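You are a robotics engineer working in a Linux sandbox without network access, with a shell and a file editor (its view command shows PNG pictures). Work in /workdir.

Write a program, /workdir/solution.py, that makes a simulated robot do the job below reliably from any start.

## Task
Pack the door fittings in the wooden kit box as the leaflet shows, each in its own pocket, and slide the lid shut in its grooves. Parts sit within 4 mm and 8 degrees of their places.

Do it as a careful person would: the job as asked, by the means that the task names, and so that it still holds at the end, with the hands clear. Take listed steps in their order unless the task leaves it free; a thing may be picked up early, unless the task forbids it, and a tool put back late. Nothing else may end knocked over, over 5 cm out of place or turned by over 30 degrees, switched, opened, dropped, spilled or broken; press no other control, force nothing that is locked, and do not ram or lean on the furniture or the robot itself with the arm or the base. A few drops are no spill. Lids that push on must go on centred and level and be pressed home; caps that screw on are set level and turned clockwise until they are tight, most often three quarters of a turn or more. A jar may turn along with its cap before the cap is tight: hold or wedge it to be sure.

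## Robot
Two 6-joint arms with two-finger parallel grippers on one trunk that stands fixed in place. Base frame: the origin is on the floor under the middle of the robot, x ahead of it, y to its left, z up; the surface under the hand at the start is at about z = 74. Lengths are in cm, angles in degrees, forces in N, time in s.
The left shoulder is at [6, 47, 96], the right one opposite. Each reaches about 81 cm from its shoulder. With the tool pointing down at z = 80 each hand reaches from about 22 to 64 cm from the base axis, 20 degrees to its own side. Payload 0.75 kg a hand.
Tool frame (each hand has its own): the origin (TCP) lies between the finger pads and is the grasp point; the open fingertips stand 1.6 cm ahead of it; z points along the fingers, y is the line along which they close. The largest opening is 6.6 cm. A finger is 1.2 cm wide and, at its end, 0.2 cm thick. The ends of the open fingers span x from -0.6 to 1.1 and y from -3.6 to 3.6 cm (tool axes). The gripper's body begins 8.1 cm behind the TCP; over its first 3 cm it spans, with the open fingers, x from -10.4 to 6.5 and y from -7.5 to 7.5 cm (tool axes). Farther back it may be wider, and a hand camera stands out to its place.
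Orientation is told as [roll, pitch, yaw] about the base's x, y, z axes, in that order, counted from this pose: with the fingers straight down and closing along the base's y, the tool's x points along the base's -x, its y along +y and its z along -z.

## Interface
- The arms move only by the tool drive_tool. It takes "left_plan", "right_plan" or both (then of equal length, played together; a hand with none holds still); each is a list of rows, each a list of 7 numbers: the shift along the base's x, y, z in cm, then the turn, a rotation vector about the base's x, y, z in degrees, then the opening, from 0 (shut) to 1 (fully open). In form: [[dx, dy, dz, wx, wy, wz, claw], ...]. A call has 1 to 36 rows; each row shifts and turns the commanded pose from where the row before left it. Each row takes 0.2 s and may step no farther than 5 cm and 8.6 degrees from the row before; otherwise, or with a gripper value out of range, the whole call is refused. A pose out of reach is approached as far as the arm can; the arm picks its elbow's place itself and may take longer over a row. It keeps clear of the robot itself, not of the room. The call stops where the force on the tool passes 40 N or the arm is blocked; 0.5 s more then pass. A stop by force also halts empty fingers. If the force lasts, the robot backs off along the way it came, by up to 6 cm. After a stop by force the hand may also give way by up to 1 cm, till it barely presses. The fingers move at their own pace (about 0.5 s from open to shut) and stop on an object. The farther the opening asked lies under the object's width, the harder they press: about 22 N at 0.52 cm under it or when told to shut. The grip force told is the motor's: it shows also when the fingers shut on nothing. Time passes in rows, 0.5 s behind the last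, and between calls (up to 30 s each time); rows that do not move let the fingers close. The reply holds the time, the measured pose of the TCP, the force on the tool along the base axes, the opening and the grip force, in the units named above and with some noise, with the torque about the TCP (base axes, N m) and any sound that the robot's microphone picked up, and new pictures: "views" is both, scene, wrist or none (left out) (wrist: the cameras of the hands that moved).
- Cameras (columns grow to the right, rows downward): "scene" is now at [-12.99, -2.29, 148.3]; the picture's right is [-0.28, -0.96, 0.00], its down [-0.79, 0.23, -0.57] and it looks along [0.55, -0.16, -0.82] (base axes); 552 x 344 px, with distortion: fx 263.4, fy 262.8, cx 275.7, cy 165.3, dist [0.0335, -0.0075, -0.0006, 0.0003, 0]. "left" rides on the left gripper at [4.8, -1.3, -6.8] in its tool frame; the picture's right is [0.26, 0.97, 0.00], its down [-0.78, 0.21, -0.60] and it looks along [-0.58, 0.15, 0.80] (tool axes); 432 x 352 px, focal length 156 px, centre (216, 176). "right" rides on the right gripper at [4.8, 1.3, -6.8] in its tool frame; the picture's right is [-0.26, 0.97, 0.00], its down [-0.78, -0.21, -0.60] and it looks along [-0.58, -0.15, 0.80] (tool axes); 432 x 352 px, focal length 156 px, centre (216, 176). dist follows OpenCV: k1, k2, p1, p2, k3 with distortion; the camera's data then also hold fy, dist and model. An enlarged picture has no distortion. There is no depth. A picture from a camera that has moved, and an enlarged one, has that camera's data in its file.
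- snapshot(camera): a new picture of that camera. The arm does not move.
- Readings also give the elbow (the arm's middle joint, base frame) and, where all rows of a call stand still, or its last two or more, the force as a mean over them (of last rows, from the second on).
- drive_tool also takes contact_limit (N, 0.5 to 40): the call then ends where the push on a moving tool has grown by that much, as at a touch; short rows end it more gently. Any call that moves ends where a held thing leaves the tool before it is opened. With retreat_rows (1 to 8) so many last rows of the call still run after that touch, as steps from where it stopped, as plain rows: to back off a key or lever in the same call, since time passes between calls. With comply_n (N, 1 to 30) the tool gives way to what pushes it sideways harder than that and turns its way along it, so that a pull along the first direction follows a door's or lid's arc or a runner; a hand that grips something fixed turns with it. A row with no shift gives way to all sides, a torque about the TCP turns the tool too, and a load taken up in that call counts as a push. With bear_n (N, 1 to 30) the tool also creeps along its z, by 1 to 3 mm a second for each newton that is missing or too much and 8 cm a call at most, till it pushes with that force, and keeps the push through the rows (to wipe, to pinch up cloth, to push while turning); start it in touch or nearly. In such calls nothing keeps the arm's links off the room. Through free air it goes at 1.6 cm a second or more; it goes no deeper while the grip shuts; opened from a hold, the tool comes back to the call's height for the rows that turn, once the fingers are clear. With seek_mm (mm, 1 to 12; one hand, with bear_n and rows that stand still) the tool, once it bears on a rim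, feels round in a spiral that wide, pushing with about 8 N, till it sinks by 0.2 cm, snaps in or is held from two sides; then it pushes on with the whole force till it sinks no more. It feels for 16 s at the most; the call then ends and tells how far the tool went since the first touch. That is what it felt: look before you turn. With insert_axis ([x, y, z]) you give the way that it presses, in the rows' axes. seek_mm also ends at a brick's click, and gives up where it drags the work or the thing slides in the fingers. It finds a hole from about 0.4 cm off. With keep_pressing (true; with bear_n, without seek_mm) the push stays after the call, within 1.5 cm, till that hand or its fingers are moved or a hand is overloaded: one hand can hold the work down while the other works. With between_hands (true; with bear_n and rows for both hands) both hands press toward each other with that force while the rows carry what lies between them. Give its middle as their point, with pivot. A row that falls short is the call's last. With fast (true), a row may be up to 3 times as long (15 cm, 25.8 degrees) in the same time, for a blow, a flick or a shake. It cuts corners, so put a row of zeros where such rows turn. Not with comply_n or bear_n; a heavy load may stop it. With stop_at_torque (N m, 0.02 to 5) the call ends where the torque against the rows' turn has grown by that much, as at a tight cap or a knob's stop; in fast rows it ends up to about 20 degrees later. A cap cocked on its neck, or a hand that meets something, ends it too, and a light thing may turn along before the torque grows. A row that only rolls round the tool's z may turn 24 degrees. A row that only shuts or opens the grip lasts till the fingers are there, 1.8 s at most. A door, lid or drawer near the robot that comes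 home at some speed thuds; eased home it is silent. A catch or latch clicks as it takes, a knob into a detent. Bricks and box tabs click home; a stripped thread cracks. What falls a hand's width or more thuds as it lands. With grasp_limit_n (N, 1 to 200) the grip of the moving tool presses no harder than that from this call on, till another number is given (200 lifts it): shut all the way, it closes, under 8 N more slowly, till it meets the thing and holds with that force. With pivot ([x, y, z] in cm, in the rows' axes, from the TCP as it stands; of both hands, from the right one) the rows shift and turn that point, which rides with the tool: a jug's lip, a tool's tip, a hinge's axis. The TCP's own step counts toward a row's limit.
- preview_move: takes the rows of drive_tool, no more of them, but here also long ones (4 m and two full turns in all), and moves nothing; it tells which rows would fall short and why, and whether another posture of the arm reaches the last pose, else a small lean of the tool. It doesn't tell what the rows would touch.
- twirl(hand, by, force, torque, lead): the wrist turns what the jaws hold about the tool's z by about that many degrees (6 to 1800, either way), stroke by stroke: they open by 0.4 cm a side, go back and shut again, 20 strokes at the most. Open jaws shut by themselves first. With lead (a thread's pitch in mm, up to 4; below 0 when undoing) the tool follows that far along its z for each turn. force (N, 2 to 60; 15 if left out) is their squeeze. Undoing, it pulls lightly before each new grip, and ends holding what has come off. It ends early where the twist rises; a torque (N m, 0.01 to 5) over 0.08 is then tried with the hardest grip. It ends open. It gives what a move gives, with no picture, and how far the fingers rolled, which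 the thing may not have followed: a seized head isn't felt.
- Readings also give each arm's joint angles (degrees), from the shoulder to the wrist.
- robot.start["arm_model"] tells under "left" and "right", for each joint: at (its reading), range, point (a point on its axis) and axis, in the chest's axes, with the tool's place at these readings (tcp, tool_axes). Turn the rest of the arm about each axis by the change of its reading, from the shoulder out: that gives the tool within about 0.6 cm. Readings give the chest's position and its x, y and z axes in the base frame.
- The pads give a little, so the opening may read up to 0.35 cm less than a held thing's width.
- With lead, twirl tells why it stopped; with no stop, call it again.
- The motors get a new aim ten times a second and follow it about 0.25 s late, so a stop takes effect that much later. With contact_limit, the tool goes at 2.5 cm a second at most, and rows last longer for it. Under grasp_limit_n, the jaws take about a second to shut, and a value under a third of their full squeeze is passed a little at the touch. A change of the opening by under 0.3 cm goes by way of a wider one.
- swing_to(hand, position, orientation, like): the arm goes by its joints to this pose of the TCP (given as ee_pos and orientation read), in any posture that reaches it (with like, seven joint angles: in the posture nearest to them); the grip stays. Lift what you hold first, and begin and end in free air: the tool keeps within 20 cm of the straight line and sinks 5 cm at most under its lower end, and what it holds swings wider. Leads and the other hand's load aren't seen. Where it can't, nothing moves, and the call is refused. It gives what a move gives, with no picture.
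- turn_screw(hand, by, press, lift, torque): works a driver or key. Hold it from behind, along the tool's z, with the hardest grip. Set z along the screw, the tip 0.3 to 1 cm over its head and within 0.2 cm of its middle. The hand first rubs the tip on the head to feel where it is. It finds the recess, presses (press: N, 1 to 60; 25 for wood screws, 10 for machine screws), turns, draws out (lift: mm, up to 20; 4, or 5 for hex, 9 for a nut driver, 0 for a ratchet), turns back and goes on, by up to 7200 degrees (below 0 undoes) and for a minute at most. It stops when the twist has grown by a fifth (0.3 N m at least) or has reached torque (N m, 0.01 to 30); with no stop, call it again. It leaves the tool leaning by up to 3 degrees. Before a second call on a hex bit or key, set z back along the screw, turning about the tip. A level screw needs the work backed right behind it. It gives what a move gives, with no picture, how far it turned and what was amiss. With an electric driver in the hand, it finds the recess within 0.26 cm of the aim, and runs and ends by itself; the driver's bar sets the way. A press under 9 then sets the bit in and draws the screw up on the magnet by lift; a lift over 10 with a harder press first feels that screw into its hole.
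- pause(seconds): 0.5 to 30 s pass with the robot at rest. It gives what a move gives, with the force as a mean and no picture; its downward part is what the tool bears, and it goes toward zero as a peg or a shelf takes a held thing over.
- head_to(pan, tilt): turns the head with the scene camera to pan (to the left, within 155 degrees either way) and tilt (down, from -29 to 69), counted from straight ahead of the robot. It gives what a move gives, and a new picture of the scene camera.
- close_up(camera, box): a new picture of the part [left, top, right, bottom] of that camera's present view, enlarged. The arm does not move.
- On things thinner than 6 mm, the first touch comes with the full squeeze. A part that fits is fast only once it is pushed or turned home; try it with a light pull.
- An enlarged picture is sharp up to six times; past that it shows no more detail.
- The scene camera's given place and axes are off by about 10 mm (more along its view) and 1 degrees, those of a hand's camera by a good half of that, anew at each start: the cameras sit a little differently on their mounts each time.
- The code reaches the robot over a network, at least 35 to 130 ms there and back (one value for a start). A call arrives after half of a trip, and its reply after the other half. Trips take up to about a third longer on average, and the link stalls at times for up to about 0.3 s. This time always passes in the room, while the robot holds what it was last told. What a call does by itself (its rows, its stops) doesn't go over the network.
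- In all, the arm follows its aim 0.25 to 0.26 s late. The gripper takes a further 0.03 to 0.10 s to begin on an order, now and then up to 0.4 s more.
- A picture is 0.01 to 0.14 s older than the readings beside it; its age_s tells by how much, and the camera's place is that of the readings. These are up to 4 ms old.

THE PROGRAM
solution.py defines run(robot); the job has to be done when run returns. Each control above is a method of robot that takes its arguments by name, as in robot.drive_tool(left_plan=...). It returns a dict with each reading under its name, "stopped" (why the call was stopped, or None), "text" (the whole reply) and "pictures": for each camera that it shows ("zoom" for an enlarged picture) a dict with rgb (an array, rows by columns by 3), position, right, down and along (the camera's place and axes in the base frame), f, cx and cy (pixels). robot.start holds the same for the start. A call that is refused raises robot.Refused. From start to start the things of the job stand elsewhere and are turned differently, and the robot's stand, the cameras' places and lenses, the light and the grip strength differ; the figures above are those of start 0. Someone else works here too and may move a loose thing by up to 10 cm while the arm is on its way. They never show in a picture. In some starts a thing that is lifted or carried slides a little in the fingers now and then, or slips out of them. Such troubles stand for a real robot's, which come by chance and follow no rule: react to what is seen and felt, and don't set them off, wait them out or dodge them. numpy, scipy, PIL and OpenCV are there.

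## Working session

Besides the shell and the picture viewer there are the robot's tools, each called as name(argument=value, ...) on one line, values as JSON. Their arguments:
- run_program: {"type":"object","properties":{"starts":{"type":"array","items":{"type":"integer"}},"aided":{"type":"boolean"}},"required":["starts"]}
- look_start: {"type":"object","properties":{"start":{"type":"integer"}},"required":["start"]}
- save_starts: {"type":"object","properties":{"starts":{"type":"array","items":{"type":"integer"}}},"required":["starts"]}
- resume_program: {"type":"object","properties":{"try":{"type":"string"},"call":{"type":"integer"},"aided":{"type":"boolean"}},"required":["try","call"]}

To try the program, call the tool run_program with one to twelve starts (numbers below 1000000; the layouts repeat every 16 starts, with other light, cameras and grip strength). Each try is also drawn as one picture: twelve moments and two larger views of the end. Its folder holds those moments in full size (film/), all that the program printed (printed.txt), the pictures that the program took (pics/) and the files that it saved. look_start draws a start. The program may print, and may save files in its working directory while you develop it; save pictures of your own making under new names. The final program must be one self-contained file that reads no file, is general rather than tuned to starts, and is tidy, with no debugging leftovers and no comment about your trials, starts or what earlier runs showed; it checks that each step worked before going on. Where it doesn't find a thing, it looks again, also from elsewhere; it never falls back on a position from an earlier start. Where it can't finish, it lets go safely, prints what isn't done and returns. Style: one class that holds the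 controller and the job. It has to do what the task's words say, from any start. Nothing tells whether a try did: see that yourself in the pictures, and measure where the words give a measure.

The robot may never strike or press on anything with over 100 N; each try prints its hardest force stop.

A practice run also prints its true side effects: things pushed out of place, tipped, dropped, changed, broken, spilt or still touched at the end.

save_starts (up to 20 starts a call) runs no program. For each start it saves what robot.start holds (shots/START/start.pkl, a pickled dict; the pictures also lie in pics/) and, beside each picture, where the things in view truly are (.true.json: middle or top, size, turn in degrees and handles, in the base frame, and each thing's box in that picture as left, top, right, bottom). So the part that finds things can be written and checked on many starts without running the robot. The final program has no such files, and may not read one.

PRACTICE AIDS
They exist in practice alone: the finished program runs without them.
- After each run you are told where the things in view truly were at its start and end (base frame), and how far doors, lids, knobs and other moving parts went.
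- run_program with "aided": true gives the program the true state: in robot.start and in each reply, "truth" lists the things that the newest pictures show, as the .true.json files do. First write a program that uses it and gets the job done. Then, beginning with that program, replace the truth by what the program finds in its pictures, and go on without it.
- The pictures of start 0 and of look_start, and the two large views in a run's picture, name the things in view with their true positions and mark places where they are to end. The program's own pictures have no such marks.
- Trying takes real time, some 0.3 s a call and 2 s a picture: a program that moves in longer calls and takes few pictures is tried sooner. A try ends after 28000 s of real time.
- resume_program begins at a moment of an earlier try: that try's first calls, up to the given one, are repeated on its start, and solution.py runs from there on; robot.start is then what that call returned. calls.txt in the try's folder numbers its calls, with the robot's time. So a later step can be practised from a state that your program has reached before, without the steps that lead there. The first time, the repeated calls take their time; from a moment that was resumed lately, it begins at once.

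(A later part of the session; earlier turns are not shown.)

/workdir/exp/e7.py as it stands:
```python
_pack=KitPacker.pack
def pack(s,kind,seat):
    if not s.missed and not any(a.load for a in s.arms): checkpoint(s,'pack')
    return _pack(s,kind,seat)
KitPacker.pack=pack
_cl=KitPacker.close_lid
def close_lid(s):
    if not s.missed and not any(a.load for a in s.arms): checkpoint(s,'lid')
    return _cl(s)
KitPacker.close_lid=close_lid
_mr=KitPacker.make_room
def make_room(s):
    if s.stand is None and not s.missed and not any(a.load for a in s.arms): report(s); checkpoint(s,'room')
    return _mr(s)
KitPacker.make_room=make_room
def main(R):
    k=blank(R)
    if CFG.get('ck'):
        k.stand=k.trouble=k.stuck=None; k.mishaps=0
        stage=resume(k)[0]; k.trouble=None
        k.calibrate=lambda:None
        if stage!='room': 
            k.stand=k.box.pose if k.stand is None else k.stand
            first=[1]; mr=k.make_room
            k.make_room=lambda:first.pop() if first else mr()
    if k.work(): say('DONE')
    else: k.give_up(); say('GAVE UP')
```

```bash
cd /workdir; wc -l src/*.py exp/dev.py exp/e7.py
```

```text
   127 src/a_geometry.py
   122 src/b_shapes.py
   226 src/c_things.py
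   223 src/d_vision.py
   183 src/e_arm.py
   108 src/f_planning.py
   241 src/g_finding.py
   169 src/h_control.py
   131 src/i_survey.py
   378 src/j_handling.py
   237 src/k_job.py
   100 src/l_closing.py
     8 src/z_run.py
   115 exp/dev.py
    27 exp/e7.py
  2395 total
```

```bash
cd /workdir; cat src/l_closing.py src/z_run.py
```

```text
    # ------------------------------------------------------------ closing

    def lid_in_box(self):
        """The lid's pose in the box."""
        local = inv(self.box.pose) @ self.lid.pose
        return local if local[0, 0] > 0 else local @ LID.turns[1]

    def lid_depth(self):
        """How far the lid's nose is behind the box's front, or zero if the lid is not in line with the grooves."""
        x, y, z = carry(self.lid_in_box(), (0, 8.9, 0))
        return y + 9.4 if abs(x) < 1 and abs(y) < 9.4 and abs(z - LEDGE) < 1 else 0.0

    def watch_lid(self):
        """Measures the lid and the box in one view of the scene camera."""
        local, grooved = self.lid_in_box(), self.lid_depth() > 6
        if grooved:
            self.lid.pose = self.box.pose @ flat(0, local[1, 3], LEDGE, 0)
        view = self.watch(np.vstack([self.box.corners, self.lid.corners]))
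        self.measure(view, self.lid, (0.4, 0.4, 0.01, 0.01, 0.01, 0.6) if grooved else (0.4, 0.4, 0.03, 0.3, 0.3, 0.6))
        self.measure(view, self.box, (0.8, 0.5, 0.01, 0.01, 0.01, 1.2))
        self.move_box(self.box.pose)

    def lead_lid(self, arm, depth, rise=0.0, dip=0.0):
        """Moves the lid's nose to a depth behind the box's front. Tells whether it got there.

        The lid's middle goes to a rise over the ledge, and its nose dips by an angle.
        """
        lid = self.lid
        goal = self.box.pose @ frame((0, depth - 18.3, LEDGE + rise), rot((-dip, 0, 0)))
        tool = goal @ inv(self.box.pose @ self.lid_in_box()) @ arm.pose
        self.follow(arm, self.line(arm, tool, 1.2), free=depth < 0 and self.lid_depth() < 0.5)
        lid.pose = arm.pose @ arm.held
        self.watch_lid()
        return self.lid_in_box()[1, 3] > depth - 18.3 - 0.7

    def thread_lid(self, arm):
        """Brings the lid's nose over the ledge, lowers it there and leads it into the grooves."""
        rise = 0.0
        for _ in range(5):
            self.check_grip(arm, self.look(arm))
            self.watch_lid()
            self.lead_lid(arm, -0.5, rise + 0.6)
            if not self.lead_lid(arm, 1.8, rise + 0.6):
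                rise += 0.3
            elif self.lead_lid(arm, 1.9, rise, 1.5) and self.lead_lid(arm, 4.5, rise, 1.0):
                return
            else:
                rise -= 0.15
            self.lead_lid(arm, -0.8, rise + 0.3)
        raise Trouble('the lid does not find its grooves')

    def close_lid(self):
        """Pushes the box away till the lid has room to go in, and slides the lid shut."""
        for _ in range(4):
            if self.lid_depth() > LID_HOME - 0.3:
                return
            grooved = self.lid_depth() > 6
            if not grooved:
                self.shift_box(self.station(47.5 if yaw_of(self.box.pose) < 0 else self.box.place[0], -9)[0])
            ways = [(-1.0, 0.9)] * (not grooved) + [(LID_HOME, 0.0)]
            end = self.site(self.lid, [self.box.pose @ frame((0, depth - 18.3, LEDGE + rise)) for depth, rise in ways],
                            half=32)
            end.costs = end.costs.sum(1, keepdims=True)
            move = self.take(self.lid, end)
            arm = move.arm
            if grooved:
                self.watch_lid()
            else:
                self.travel(arm, move.goal @ inv(arm.held), look=True)
                self.thread_lid(arm)
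            for depth in (11, LID_HOME + 0.25):
                if self.lid_depth() < depth and not self.lead_lid(arm, depth):
                    raise Trouble('the lid sticks in its grooves')
            self.let_go(arm)
            self.park(arm)
            self.watch_lid()
        raise Trouble('the lid does not shut')

    # ------------------------------------------------------------ the job

    def work(self):
        """Does the job. Tells whether it is done."""
        if self.persist(self.calibrate) and self.persist(self.make_room):
            for _ in range(3):
                for kind, seat in self.empty_seats():
                    self.persist(self.pack, kind, seat)
                if self.persist(self.check_packing) and not self.empty_seats():
                    return self.persist(self.close_lid)
        return False

    def give_up(self):
        """Lets go of everything, takes the hands clear and tells what is not done."""
        for arm in self.arms:
            for step in (self.free_hand, self.park):
                with contextlib.suppress(Trouble, self.robot.Refused):
                    step(arm)
        kinds = [kind for kind, _ in self.empty_seats()]
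        lacking = ', '.join(f'{kinds.count(kind)} x {kind.name}' for kind in dict.fromkeys(kinds)) or 'nothing'
        print(f'Not done: the lid is not shut. Still to be packed: {lacking}. Last trouble: {self.trouble}.')


def run(robot):
    packer = KitPacker(robot)
    if packer.work():
        print('Done: all fittings are in their pockets and the lid is shut.')
    else:
        packer.give_up()
```

```bash
cd /workdir; cat src/k_job.py
```

```text
    # ------------------------------------------------------------ making room

    def gaps(self, area):
        """How far each thing on the table, but the box, lies outside an area."""
        hull = cv2.convexHull(area[:, :2].astype(np.float32))
        return {thing: -max(cv2.pointPolygonTest(hull, corner, True) for corner in thing.corners[:, :2].tolist())
                for thing in self.things if thing.kind is not BOX and thing.seat is None}

    def station(self, x, best_y, movable=()):
        """Where the box should stand at a distance from the robot, and the ground that it sweeps on its way."""
        box, stations = self.box, []
        for y in box.place[1] + np.arange(-20.0, 14.1):
            goal = flat(x, y, TABLE_Z, 90 * np.sign(yaw_of(box.pose)))
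            swept = np.vstack([carry(pose, block(-15, 15, -9.4, 9.4, 0, 1)) for pose in (box.pose, goal)])
            cost = (y - best_y) ** 2 / 16
            for thing, room in self.gaps(swept).items():
                if thing.kind.small:
                    cost += np.clip(2 - room, 0, 1.5) + 3 * (room < 0.6)
                elif thing not in movable:
                    cost += np.clip(2 - room, 0, 1.5) + 100 * (room < -0.5)
            stations.append((cost, goal, swept))
        return min(stations, key=lambda station: station[0])[1:]

    def packing_station(self):
        """The station at which both arms reach into the box."""
        xs = np.arange(10, 60, 0.25)
        x = xs[self.inland().at(np.c_[xs, 0 * xs + self.box.place[1]]) > 8.5][0]
        return self.station(max(x, 35.0), -2 * np.sign(yaw_of(self.box.pose)), [self.lid])

    def lid_spot(self, barred):
        """The pose in which the lid lies safely on the table, outside an area and with few parts in its way."""
        parts = [thing for thing in self.things if thing.kind.small and thing.seat is None]
        room, inland = self.elbow_room(parts + [self.lid], [barred]), self.inland()
        board = np.stack(np.meshgrid(np.linspace(-14.4, 14.4, 21), np.linspace(-8.9, 8.9, 13), 0), -1).reshape(-1, 3)
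        middles = np.stack(np.meshgrid(np.arange(26, 48, 0.5), np.arange(-70, -15, 0.5), TABLE_Z), -1).reshape(-1, 3)
        middles, spots = middles[inland.at(middles) > 5], []
        for yaw in range(-180, 0, 6):
            axes = rot((0, 0, yaw))
            gaps = room.at(middles[:, None] + board @ axes.T).min(1)
            costs = (1.5 * np.maximum(2 - gaps, 0) + 100 * (gaps < 0.8) + abs(yaw + 90) / 90
                     + 0.7 * np.maximum(8 - inland.at(middles), 0))
            for part in parts:
                gaps = norm(np.maximum(np.abs((part.place - middles) @ axes)[:, :2] - (14.45, 8.9), 0))
                costs += np.clip(part.kind.radius + 2.5 - gaps, 0, 1.7) + 2 * (gaps < part.kind.radius + 0.8)
            spots.append((costs.min(), flat(*middles[costs.argmin()], yaw)))
        return min(spots, key=lambda spot: spot[0])[1]

    def shift_box(self, goal):
        """Slides the box over the table by its nearer wall."""
        for _ in range(4):
            miss = gap(goal, self.box.pose)
            if abs(miss[0]) < 1.5 and abs(miss[1]) < 2.5 and abs(miss[5]) < 4.5:
                return
            arm = self.take(self.box, self.site(self.box, [goal], half=32)).arm
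            self.follow(arm, self.line(arm, shifted(goal @ inv(arm.held), 0.1 * UP), 1.5), free=False)
            self.let_go(arm, look=True)
            self.move_box(self.box.pose)
            self.find_box(arm, self.look(arm), 3)
        raise Trouble('the box does not come along')

    def make_room(self):
        """Moves the parts that are in the way, sets the lid aside and draws the box within reach of both arms."""
        for _ in range(10):
            station, swept = self.packing_station()
            aside = self.gaps(swept)[self.lid] > 0.3
            spot = self.lid.pose if aside else self.lid_spot(swept)
            areas = [swept, carry(spot, LID.shape.corners)]
            blockers = [thing for area in areas[:2 - aside] for thing, room in self.gaps(area).items()
                        if thing.kind.small and room < 0.6]
            if blockers:
                self.move_aside(blockers[0], areas)
            elif not aside:
                move = self.take(self.lid, self.site(self.lid, [spot], half=32))
                self.set_down(move.arm, move.goal)
            else:
                self.shift_box(station)
                self.stand = station
                return self.survey()
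        raise Trouble('there is no room to draw the box near')

    # ------------------------------------------------------------ packing

    def find_box(self, arm, wide, doubt=1.0):
        """The box as a hand's camera sees it."""
        seen = self.sight(arm, self.box, wide, doubt)
        self.move_box(seen)
        return seen

    def aim_at(self, arm, seat, doubt=0.3):
        """Looks at the box and the load. Returns the tool's pose for the part seated, and the height to let go at."""
        thing, wide = arm.load, self.look(arm)
        seen = self.find_box(arm, wide, doubt)
        self.check_grip(arm, wide)
        lifts = (0.0, 0.15, 0.3, 0.45)
        site = self.site(thing, [shifted(self.box.pose @ seat, lift * UP) for lift in lifts], arm, half=16)
        usable = np.flatnonzero(np.isfinite(site.costs[0, :, 0]))
        if not len(usable):
            raise Trouble(f'the {thing.kind.name} lies badly in the fingers')
        lift = lifts[usable[0]]
        return seen @ inv(self.box.pose) @ shifted(site.pose(0, usable[0], 0), -lift * UP) @ inv(arm.held), lift

    def hover(self, arm, tool, height):
        """Brings the tool down to a height over a pose, and takes a picture."""
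        low = shifted(tool, UP * height)
        start = shifted(arm.pose, UP * max(low[2, 3] + 0.7 - arm.pose[2, 3], 0))
        above = arm.raised(shifted(low, UP * (start[2, 3] - low[2, 3])), 0)
        legs = [self.line(arm, start, 1.5)] if start[2, 3] > arm.pose[2, 3] else []
        self.follow(arm, np.vstack(legs + [self.line(arm, above, 2.0, start), self.line(arm, low, 1.2, above)]),
                    look=True)

    def sink(self, arm, tool, rim, lowest):
        """Lowers the load from just over the rim, in steps so short that it never presses hard. Tells if it got in."""
        over = shifted(tool, UP * (rim + 0.15))
        path = [self.line(arm, over, 0.8), self.line(arm, shifted(over, -0.45 * UP), 0.6, over)]
        self.follow(arm, np.vstack(path), free=False)
        before, height = rim + 0.04, arm.pose[2, 3] - tool[2, 3]
        while before - height > 0.12 and height > lowest + 0.15:
            self.shove(arm, -UP * min(0.35 if height > rim - 0.25 else 0.6, height - lowest + 0.12))
            before, height = height, arm.pose[2, 3] - tool[2, 3]
        if arm.load.kind is SCREW and height < 0.52:
            self.rub_in(arm)
            height = arm.pose[2, 3] - tool[2, 3]
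        return height < min(lowest + 0.3, rim - 0.4)

    def rub_in(self, arm):
        """Slides a screw to and fro in its slot with a light push, so that its head drops into the pocket."""
        along = unit((arm.pose @ arm.held)[:3, 1] * [1, 1, 0])
        poses = [arm.pose] + [shifted(arm.pose, way * along - 0.25 * UP) for way in (-0.35, 0.35, -0.05)]
        self.follow(arm, np.vstack([self.line(arm, b, 0.4, a) for a, b in zip(poses, poses[1:])]), free=False)

    @staticmethod
    def sits(kind, pose, seat, lift=0.0):
        """Whether a part at a pose in the box is down in its pocket."""
        top, due = (carry(each, kind.shape.corners)[:, 2].max() for each in (pose, seat))
        return top < due + lift + 0.4 and norm(pose[:2, 3] - seat[:2, 3]) < 0.4

    def insert(self, arm, seat, goal):
        """Lowers the load into its pocket. Where it lands on the rim, it is lifted and aimed anew."""
        thing = arm.load
        rim = FOAM_TOP - carry(seat, thing.kind.shape.corners)[:, 2].min()
        self.travel(arm, self.aloft(arm, goal @ inv(arm.held)), look=True)
        tool, lift = self.aim_at(arm, seat, 1.0)
        belief = Chart((-0.3, -0.3), (0.3, 0.3), 0.02, 0)
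        spots = belief.spots()
        belief.values = 1 / (1 + (norm(spots) / 0.12) ** 2) ** 2
        for _ in range(16):
            chances = ndimage.gaussian_filter(belief.values, 4)
            offset = np.r_[spots[np.unravel_index(chances.argmax(), chances.shape)], 0]
            self.hover(arm, shifted(tool, offset), rim + 0.35)
            tool, lift = self.aim_at(arm, seat)
            if self.sink(arm, shifted(tool, offset), rim, lift):
                wide = self.look(arm)
                seen = self.find_box(arm, wide, 0.6)
                self.check_grip(arm, wide)
                if self.sits(thing.kind, inv(seen) @ thing.pose, seat, lift):
                    return
                self.hover(arm, arm.pose, rim + 0.8)
                tool, lift = self.aim_at(arm, seat)
            else:
                landed = (arm.pose @ arm.held)[:2, 3] - (tool @ arm.held)[:2, 3]
                belief.values *= 1 - 0.7 * np.exp(-(norm(spots - landed) / 0.07) ** 2)
        raise Trouble(f'the {thing.kind.name} does not find its pocket')

    def inspect(self, arm, thing, seat, wide, seen):
        """Measures how a part lies in the box, and takes note of whether it is in its seat."""
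        kind, correction, guess = thing.kind, seen @ inv(self.box.pose), seen @ seat
        view = self.look_closer(arm, wide, guess[:3, 3], 2.2 if kind is SCREW else 3)
        free = np.r_[np.ones(3), np.arange(3) != kind.axis] + 0.01
        spreads = [spread_about(guess, guess, free * sizes)
                   for sizes in ((0.06, 0.06, 0.08, 1, 1, 1), (0.3, 0.3, 0.6, 12, 12, 4))]
        fit = self.match(view, kind, guess, spreads, self.backdrop(arm, thing, correction), lead=0.2)
        thing.seat, thing.pose = None, inv(correction) @ fit.pose
        if fit.share < 0.42:
            self.miss(thing, thing.place)
            raise Trouble(f'the {kind.name} is not in its pocket')
        if self.sits(kind, inv(seen) @ fit.pose, seat):
            thing.seat, thing.pose = seat, self.box.pose @ seat

    def astray(self):
        """The parts that lie in the box but not in their pockets."""
        return [thing for thing in self.things if thing.kind.small and thing.seat is None
                and (np.abs(carry(inv(self.box.pose), thing.place)[:2]) < (14.5, 9)).all()]

    def next_part(self, kind, end):
        """The part of a kind to be packed next: one that lies astray in the box, or else the handiest."""
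        if not any(thing.kind is kind and thing.seat is None for thing in self.things):
            self.search(kind)
        loose = [thing for thing in self.things if thing.kind is kind and thing.seat is None]
        if not loose:
            raise Trouble(f'a {kind.name} is not to be found')
        astray = [thing for thing in self.astray() if thing.kind is kind]
        return min(astray or loose, key=lambda thing: self.plan(thing, end).cost)

    def pack(self, kind, seat):
        """Puts one part in its pocket."""
        for _ in range(8):
            if any(thing.seat is seat for thing in self.things):
                return
            if (np.abs(gap(self.stand, self.box.pose)[[0, 1, 5]]) > (2.5, 4, 8)).any():
                self.make_room()
            for thing in self.astray():
                if thing.kind is not kind:
                    self.move_aside(thing)
            end = self.site(Thing(kind, seat), [self.box.pose @ seat], fussy=2.0)
            thing = self.next_part(kind, end)
            end = self.site(thing, [self.box.pose @ seat], fussy=2.0)
            stages = self.stages(thing) if self.plan(thing, end).cost > 1.5 * Move.REGRIP else ()
            move = self.take(thing, end, stages)
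            arm = move.arm
            if move.final:
                self.insert(arm, seat, move.goal)
                self.let_go(arm, look=True)
                wide = self.look(arm)
                self.inspect(arm, thing, seat, wide, self.find_box(arm, wide, 0.5))
            else:
                self.set_down(arm, move.goal)
        raise Trouble(f'the {kind.name} does not go into its pocket')

    def check_packing(self):
        """Looks into the box from the head, and with a hand's camera at each part that does not seem to be seated."""
        for arm in self.arms:
            self.park(arm)
        view = self.watch(self.box.corners)
        self.measure(view, self.box, (0.7, 0.7, 0.01, 0.01, 0.01, 1.5))
        self.move_box(self.box.pose)
        for thing in [thing for thing in self.things if thing.seat is not None]:
            fit = Fit([view], thing.kind.shape, thing.pose, (0.07, 0.07, 0.07, 0.5, 0.5, 0.5), self.surroundings(thing))
            if fit.share < 0.55 or not self.sits(thing.kind, inv(self.box.pose) @ fit.pose, thing.seat):
                move = self.plan(thing, self.site(thing, [thing.pose]))
                self.park(self.other(move.arm))
                self.travel(move.arm, self.aloft(move.arm, move.start @ move.grip), opening=6.6, look=True)
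                wide = self.look(move.arm)
                self.inspect(move.arm, thing, thing.seat, wide, self.find_box(move.arm, wide, 0.5))

    def empty_seats(self):
        return [(kind, seat) for kind, seat in SEATS if not any(thing.seat is seat for thing in self.things)]
```

```bash
cd /workdir; cat src/j_handling.py
```

```text
    def calibrate(self):
        """Shows the box and the lid to all cameras, the hands' from several sides, to learn the robot's errors."""
        calibration, self.things, self.scene_error = Calibration(self.arms), [], np.eye(4)
        overview = self.survey(parts=False)
        marks = [(thing, calibration.mark(thing.pose)) for thing in (self.box, self.lid)]
        rough, sighted = {thing: thing.pose for thing, _ in marks}, []
        for arm in self.arms:
            bearing, good = heading(self.lid.place - arm.shoulder), 0
            for ahead, aside, z, turn, lean in ((0, 10, 94, 0, 10), (6, 10, 89, 35, 15), (2, 12, 88, -55, 0),
                                                (4, 10, 87, -125, -10), (-3, 12, 86, 115, 10),
                                                (6, 6, 88, 5, 32), (2, 8, 85, 45, -15)):
                goal = frame((self.lid.place[0] + ahead, aside * arm.sign, z),
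                             tool_axes(bearing + arm.sign * turn, lean))
                self.travel(arm, arm.raised(self.aloft(arm, goal), 0), opening=6.6, look=True)
                view, doubt = self.look(arm), (1.0, 0.7, 0.5, 0.3)[min(good, 3)]
                for thing, mark in marks:
                    spread = spread_about(arm.pose, thing.pose, doubt * np.repeat([1.2, 2.5], 3))
                    fit = Fit([view], thing.kind.shape, thing.pose, spread, self.backdrop(arm, thing))
                    if fit.share > 0.6 and fit.found > 100:
                        calibration.add(arm, mark, fit)
                        sighted.append(thing)
                        good += 1
                if good:
                    calibration.solve()
                    for thing, mark in marks:
                        thing.pose = calibration.place(mark)
            if good < 5:
                raise Trouble(f'the {arm.side} camera does not find the box and the lid')
            view = View(view.picture, arm.camera)
            close = self.look_closer(arm, view, arm.pose[:3, 3], 2)
            fit = Fit([view, close], fingers_shape(arm.opening), arm.pose,
                      spread_about(arm.pose, arm.pose, (0.1, 0.1, 0.15, 0.5, 0.5, 1.0)))
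            if fit.share > 0.5:
                calibration.add_fingers(arm, fit)
                calibration.solve()
            self.park(arm)
        for thing, mark in marks:
            thing.pose = calibration.place(mark)
        rough = {thing: pose for thing, pose in rough.items() if sighted.count(thing) > 2}
        self.align(overview, rough.items())
        for thing in rough:
            self.check_unmoved(thing)
        self.survey()

    # ------------------------------------------------------------ planning

    def ground(self, thing, middle, half=20.0):
        """The heights round a place, leaving one thing out."""
        others = [other for other in self.things if other is not thing and norm(other.place - middle) < half + 25]
        return Ground(others, self.clutter, middle, half)

    def site(self, thing, poses, grip=None, fussy=1.0, half=20.0):
        """What it would cost to hold a thing at these poses: with any grip, or with one arm's present one."""
        kind, poses = thing.kind, np.array(poses)
        ground = self.ground(thing, poses[:, :3, 3].mean(0), half)
        if grip is None:
            return Site(self.arms, poses[:, None] @ kind.turns, kind.grips, kind.widths, ground, fussy)
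        return Site([grip], poses[:, None] @ kind.turns, inv(grip.held)[None], np.array([grip.opening]), ground, fussy)

    def elbow_room(self, ignored, barred=()):
        """A chart of the distances from the barred areas and from all things but the ignored ones."""
        taken = np.uint8(self.clutter.values > TABLE_Z + 1)
        for outline in [thing.corners for thing in self.things if thing not in ignored] + list(barred):
            cells = np.round((outline[:, 1::-1] - self.clutter.low[::-1]) / self.clutter.cell).astype(np.int32)
            cv2.fillConvexPoly(taken, cv2.convexHull(cells), 1)
        return self.clutter.with_values(self.clutter.cell * ndimage.distance_transform_edt(taken == 0))

    def inland(self):
        """A chart of the distances from the table's edge."""
        return self.table.with_values(self.table.cell * ndimage.distance_transform_edt(self.table.values))

    def free_spots(self, thing, room):
        """Spots with room for a part, near either arm or between the two: first roomy ones, then tight ones."""
        spots = room.spots()
        enough = (room.values > min(thing.kind.radius + 1.2, 3.0)) & (spots[..., 1] > -50)
        spots, cramp = spots[enough], np.maximum(6.5 - room.values[enough], 0)
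        left, right = (norm(spots - arm.shoulder[:2]) for arm in self.arms)
        chosen = []
        for weight in (2.5, 0.5):
            for reach in (np.abs(left - 45), np.abs(right - 45), np.maximum(left, right),
                          np.maximum(left - 6, right + 6), np.maximum(left + 6, right - 6), left):
                demerit = (reach + weight * cramp + 0.1 * norm(spots - thing.place[:2])
                           + sum(1000 * (norm(spots - spot) < 3.5) for spot in chosen))
                if len(spots) and demerit.min() < 500:
                    chosen.append(spots[demerit.argmin()])
        return chosen

    def stages(self, thing, barred=(), grip=None):
        """Places on the table where a part can be put down."""
        kind, sites = thing.kind, []
        room = self.table.with_values(np.minimum(self.elbow_room([thing], barred).values, self.inland().values))
        present = max(kind.rests, key=lambda rest: ((rest @ kind.turns)[:, 2, :3] @ thing.pose[2, :3]).max())
        rests = [kind.rests[0]] + ([] if present is kind.rests[0] else [present])
        for x, y in self.free_spots(thing, room):
            poses = [flat(x, y, TABLE_Z, yaw) @ rest for rest in rests
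                     for yaw in range(0, 360, 360 if kind.axis == 2 and rest[2, 2] == 1 else 30)]
            poses = [pose for pose in poses if room.at(carry(pose, kind.shape.corners)).min() > 1.0]
            if poses:
                sites.append(self.site(thing, poses, grip))
        return sites

    def plan(self, thing, end, stages=()):
        """The best move. As a last resort the jaws come down askew, and turn the part as they shut."""
        kind, ground = thing.kind, self.ground(thing, thing.place)
        for skew in (0,) if kind.axis == 2 or not stages else (0, 15, -15, 30, -30):
            poses = nudged(thing.pose, np.r_[np.zeros(5), skew]) @ kind.turns
            start = Site(self.arms, poses[None], kind.grips, kind.widths + abs(skew) / 12, ground)
            move = Move(self.arms, kind, start, end, stages)
            move.cost += abs(skew) / 3
            if skew == 0 or move.cost < best.cost:
                best = move
            if best.cost < 20:
                break
        return best

    # ------------------------------------------------------------ handling

    def rested(self, kind, seen):
        """The pose of a thing as it must lie on the table, from one seen with a camera's small errors."""
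        for rest in kind.rests:
            for up in (rest @ kind.turns)[:, 2, :3]:
                upright = seen[:3, :3] @ up
                if angle_between(upright, UP) < 3 and abs(seen[2, 3] - TABLE_Z - rest[2, 3]) < 0.45:
                    return frame((*seen[:2, 3], TABLE_Z + rest[2, 3]),
                                 rot(np.degrees(np.cross(upright, UP))) @ seen[:3, :3])
        return seen

    @staticmethod
    def match(view, kind, guess, spreads, others, lead=0.08):
        """Fits a thing near a guess. A fit with a wider spread is believed only where it has a clear lead."""
        best = None
        for spread in spreads:
            fit = Fit([view], kind.shape, guess, spread, others)
            if best is None or (fit.share > best.share + lead and fit.found > 0.8 * best.found):
                best = fit
            if best.share > 0.93 - lead:
                break
        return best

    def slot_of(self, thing):
        """The pose of a screw in the slot of the screw rest in which it seems to lie, if there is one."""
        for rack in self.things:
            if rack.kind is RACK and thing.kind is SCREW:
                for slot in (rack.pose @ frame((x, -0.15, 2.0)) for x in RACK_SPOTS):
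                    if norm(slot[:3, 3] - thing.place) < 1.5 and abs(slot[:3, 1] @ thing.pose[:3, 1]) > 0.97:
                        return slot
        return None

    def sight(self, arm, thing, wide, doubt=1.0, closely=True):
        """Finds a thing in the hand camera's view near where it is thought to be. Returns the pose seen."""
        kind, slot = thing.kind, self.slot_of(thing)
        closely &= kind.small
        view = self.look_closer(arm, wide, thing.place, 2.2 if kind is SCREW else 3) if closely else wide
        turn = 0.01 if len(kind.yaws(thing.pose, 15)) == 1 else 5 if kind.small else 1
        tilts = (2.5, 10) if kind.small and thing.corners[:, 2].min() > TABLE_Z + 0.3 else (0.5,)
        guesses, fits = [thing.pose], []
        if slot is not None:
            guesses, tilts, turn, doubt = [slot], (0.5,), 2, 0.4
        elif closely and kind in (SCREW, STOP):
            back = thing.pose[:3, 0] * (kind is STOP)
            guesses.append(nudged(thing.pose, np.r_[-back, 180 * (thing.pose[:3, 2] if kind is STOP else UP)]))
        for guess in guesses:
            spreads = [spread_about(frame(thing.place), guess,
                                    (0.5 * doubt, 0.5 * doubt, 0.17 + 0.04 * tilt, tilt, tilt, turn * doubt))
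                       for tilt in tilts]
            fits.append(self.match(view, kind, guess, spreads, self.backdrop(arm, thing)))
        fit = max(fits, key=lambda fit: fit.share + (3 * fit.redness(kind.shape.pieces[-1]) if kind is STOP else 0))
        if fit.share < 0.4 or fit.found < 25:
            raise Trouble(f'the {kind.name} is not where it was')
        seen = kind.levelled(fit.pose)
        thing.pose = self.rested(kind, seen)
        return seen

    @contextlib.contextmanager
    def or_missing(self, thing):
        """If the steps within fail, the thing has to be looked for anew."""
        try:
            yield
        except Trouble:
            self.miss(thing, thing.place)
            raise

    def miss(self, thing, place):
        self.things.remove(thing)
        self.missed.append((thing.kind, place))

    def sight_neighbours(self, arm, thing, wide):
        """Corrects the poses of the loose things that the fingers will come near."""
        for other in sorted(self.things, key=lambda other: other.kind.small):
            if (other is not thing and other.seat is None and thing.kind.small and other.kind not in (BOX, LID)
                    and norm(other.place - thing.place) < other.kind.radius + 5.5):
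                with contextlib.suppress(Trouble):
                    self.sight(arm, other, wide, closely=False)

    def lookout(self, arm, thing, tool):
        """The pose above a grip from which the open hand sees the thing without touching anything."""
        ground = self.ground(None, thing.place)
        tool = shifted(tool, UP * max(ground.lift(carry(tool, hand_at(6.6))) + 1.2, 4.0))
        return arm.raised(tool, 0)

    def take(self, thing, end, stages=()):
        """Looks at a thing from close by and grips it so that it can go on to the end. Returns the move."""
        move, seen, arm = self.plan(thing, end, stages), None, None
        for _ in range(4):
            if not np.isfinite(move.cost):
                self.stuck = thing
                raise Trouble(f'there is no way to grip the {thing.kind.name}')
            tool = move.start @ move.grip
            if arm is move.arm and norm(gap(tool, arm.pose)[3:]) < 32 and norm(gap(tool, arm.pose)[:2]) < 3:
                break
            arm = move.arm
            self.park(self.other(arm))
            self.travel(arm, self.lookout(arm, thing, tool), opening=6.6, look=True)
            wide = self.look(arm)
            self.sight_neighbours(arm, thing, wide)
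            with self.or_missing(thing):
                seen = self.sight(arm, thing, wide)
            move = self.plan(thing, end, stages)
        else:
            raise Trouble(f'no steady view of the {thing.kind.name}')
        seen = seen @ inv(thing.pose) @ move.start
        with self.or_missing(thing):
            self.grip(arm, thing, seen, move)
        return move

    def grip(self, arm, thing, seen, move):
        """Lowers the hand round a thing at the pose seen and shuts it."""
        tool = seen @ move.grip
        spare = move.opening - move.width
        above = shifted(tool, UP * (arm.pose[2, 3] - tool[2, 3]))
        path = np.vstack([self.line(arm, above, 2.0), self.line(arm, tool, 1.5, above)])
        self.follow(arm, path, opening=move.opening)
        self.settle(arm, tool, (0.3, 0.3 * spare, 0.17))
        if arm.pose[2, 3] > tool[2, 3] + 0.45:
            raise Trouble(f'the fingers do not get round the {thing.kind.name}')
        self.set_opening(arm, 0)
        if not -0.45 < arm.opening - move.width < 0.3:
            raise Trouble(f'the fingers missed the {thing.kind.name}')
        planned = inv(move.grip)
        arm.load, arm.width = thing, arm.opening
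        arm.held = nudged(planned, gap(inv(arm.pose) @ seen, planned) * [1, 0, 1, 0, 1, 0])

    def check_grip(self, arm, wide):
        """Measures how the part lies in the fingers."""
        thing = arm.load
        thing.pose, pinch = arm.pose @ arm.held, arm.pose @ frame(PINCH)
        zoom = 1.6 if thing.kind is SCREW else 2.5
        view = wide if thing.kind is LID else self.look_closer(arm, wide, thing.place, zoom)
        spreads = [spread_about(pinch, thing.pose, sizes)
                   for sizes in ((0.06, 0.02, 0.06, 0.3, 1.2, 0.4), (0.5, 0.05, 0.5, 1, 12, 2))]
        fit = self.match(view, thing.kind, thing.pose, spreads, self.backdrop(arm, thing))
        if fit.share > 0.42 and fit.found > 25:
            thing.pose, arm.held = fit.pose, inv(arm.pose) @ fit.pose

    def let_go(self, arm, look=False):
        """Opens the jaws a little and lifts the hand clear of what it held. For a look they then open wide."""
        thing, arm.load = arm.load, None
        thing.pose = arm.pose @ arm.held
        self.set_opening(arm, arm.opening + SLACK + 0.15)
        self.rise(arm)
        if look:
            arm.claw = 1.0
            self.send(arm, np.array([arm.aim] * 2), look=True)

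    def rise(self, arm):
        """Lifts the hand straight up, if need be in a second go."""
        try:
            self.follow(arm, self.line(arm, self.aloft(arm, arm.pose)))
        except Trouble:
            self.follow(arm, self.line(arm, self.aloft(arm, arm.pose)))

    def set_down(self, arm, goal):
        """Carries the load to a pose on the table and leaves it there."""
        thing = arm.load
        self.travel(arm, self.aloft(arm, goal @ inv(arm.held)), look=thing.kind.small)
        if thing.kind.small:
            self.check_grip(arm, self.look(arm))
        tool = goal @ inv(arm.held)
        self.follow(arm, self.line(arm, shifted(tool, -0.25 * UP), 2.0), free=False)
        if arm.pose[2, 3] > tool[2, 3] + 0.1:
            self.follow(arm, self.line(arm, shifted(tool, -0.5 * UP), 1.0), free=False)
        self.let_go(arm)
        thing.pose = self.rested(thing.kind, thing.pose)

    def move_aside(self, thing, barred=()):
        """Puts a part down elsewhere on the table, outside the barred areas."""
        ends = self.stages(thing, barred)
        if not ends:
            raise Trouble(f'there is no room for the {thing.kind.name}')
        move = self.take(thing, min(ends, key=lambda end: self.plan(thing, end).cost))
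        self.set_down(move.arm, move.goal)

    def drag(self, thing):
        """Draws a part a little way into the open, with the fingertips on top of it."""
        ground, corners = self.ground(thing, thing.place), thing.corners
        own = Ground([thing], self.clutter.with_values(0 * self.clutter.values), thing.place, 5)
        top = frame((*thing.place[:2], own.grown[1][own.cells(thing.place)]))

        def crowding(way):
            heights = ground.grown[-1][ground.cells(corners + np.multiply.outer((0.4, 0.7, 1, 1.5), way)[:, None])]
            return np.maximum(heights - corners[:, 2].min(), 0).mean() + 0.01 * way[0]

        way = min(np.c_[circle(0, 0, 2.5, 12), np.zeros(12)], key=crowding)
        tools = np.array([frame(-axes @ (PINCH + 0.2 * UP), axes) for yaw in range(0, 360, 30)
                          for axes in (tool_axes(yaw, lean) for lean in (-35, -18, 0, 18, 35))])
        site = Site(self.arms, np.array([[top], [shifted(top, way)]]), tools, np.full(len(tools), -SLACK), ground)
        costs = site.costs.sum(1)
        if not np.isfinite(costs.min()):
            raise Trouble(f'there is no way to touch the {thing.kind.name}')
        which, best = np.unravel_index(costs.argmin(), costs.shape)
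        arm, tool = self.arms[which], top @ tools[best]
        self.park(self.other(arm))
        self.travel(arm, self.lookout(arm, thing, tool), opening=0.0)
        self.follow(arm, self.line(arm, shifted(tool, 0.3 * UP), 1.5))
        down = shifted(tool, -0.3 * UP)
        self.miss(thing, thing.place + way)
        self.follow(arm, np.vstack([self.line(arm, down, 0.6), self.line(arm, shifted(down, way), 0.6, down)]),
                    free=False)
        self.rise(arm)

    def free_up(self, thing):
        """Makes room for the fingers round a part: takes a neighbour away, or else draws the part out."""
        loose = [other for other in self.things if other is not thing and other.kind.small and other.seat is None]
        for distance, other in sorted(((norm(thing.corners[:, None] - other.corners).min(), other) for other in loose),
                                      key=lambda pair: pair[0]):
            if distance < 3 and np.isfinite(self.site(other, [other.pose]).costs.min()):
                return self.move_aside(other, [thing.place + block(-6, 6, -6, 6, 0, 1)])
        return self.drag(thing)

    def free_hand(self, arm):
        """After a mishap: puts down what the hand still holds, and lifts it clear."""
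        thing = arm.load
        if thing is not None and arm.opening < 0.5 * arm.width:
            arm.load = None
            self.miss(thing, arm.pose[:3, 3])
        elif thing is not None:
            thing.pose = arm.pose @ arm.held
            depth = self.lid_depth() if thing.kind is LID else 0
            if thing.kind is BOX or depth > 10:
                return self.let_go(arm)
            clear = shifted(arm.pose, -(depth + 0.5) * self.box.pose[:3, 1] * (depth > 0))
            self.follow(arm, np.vstack([self.line(arm, clear, 1.2),
                                        self.line(arm, self.aloft(arm, clear), start=clear)]))
            thing.pose = arm.pose @ arm.held
            sites = (self.stages(thing, grip=arm) if thing.kind.small else
                     [self.site(thing, [self.lid_spot(self.box.corners)], arm, half=32)])
            site = min(sites, key=lambda site: site.costs.min())
            self.set_down(arm, site.pose(0, site.costs[0, :, 0].argmin(), 0))
        elif arm.claw == 0:
            self.set_opening(arm, arm.opening + SLACK)
        self.rise(arm)

    def recover(self):
        """Frees the hands and takes stock anew, first where something has gone missing."""
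        for arm in self.arms:
            self.free_hand(arm)
        stuck, self.stuck = self.stuck, None
        if stuck in self.things and stuck.kind.small:
            self.free_up(stuck)
        while self.missed:
            kind, place = self.missed.pop()
            if kind.small:
                self.search(kind, [place])
        self.survey(any_way_up=True)
        self.trouble = None

    def persist(self, step, *details):
        """Does a step, and after each mishap recovers and does it again. Tells whether it was done."""
        for _ in range(min(8, self.MOST_MISHAPS - self.mishaps)):
            try:
                if self.trouble:
                    self.recover()
                step(*details)
                return True
            except (Trouble, self.robot.Refused) as trouble:
                self.trouble, self.mishaps = trouble, self.mishaps + 1
        return False
```

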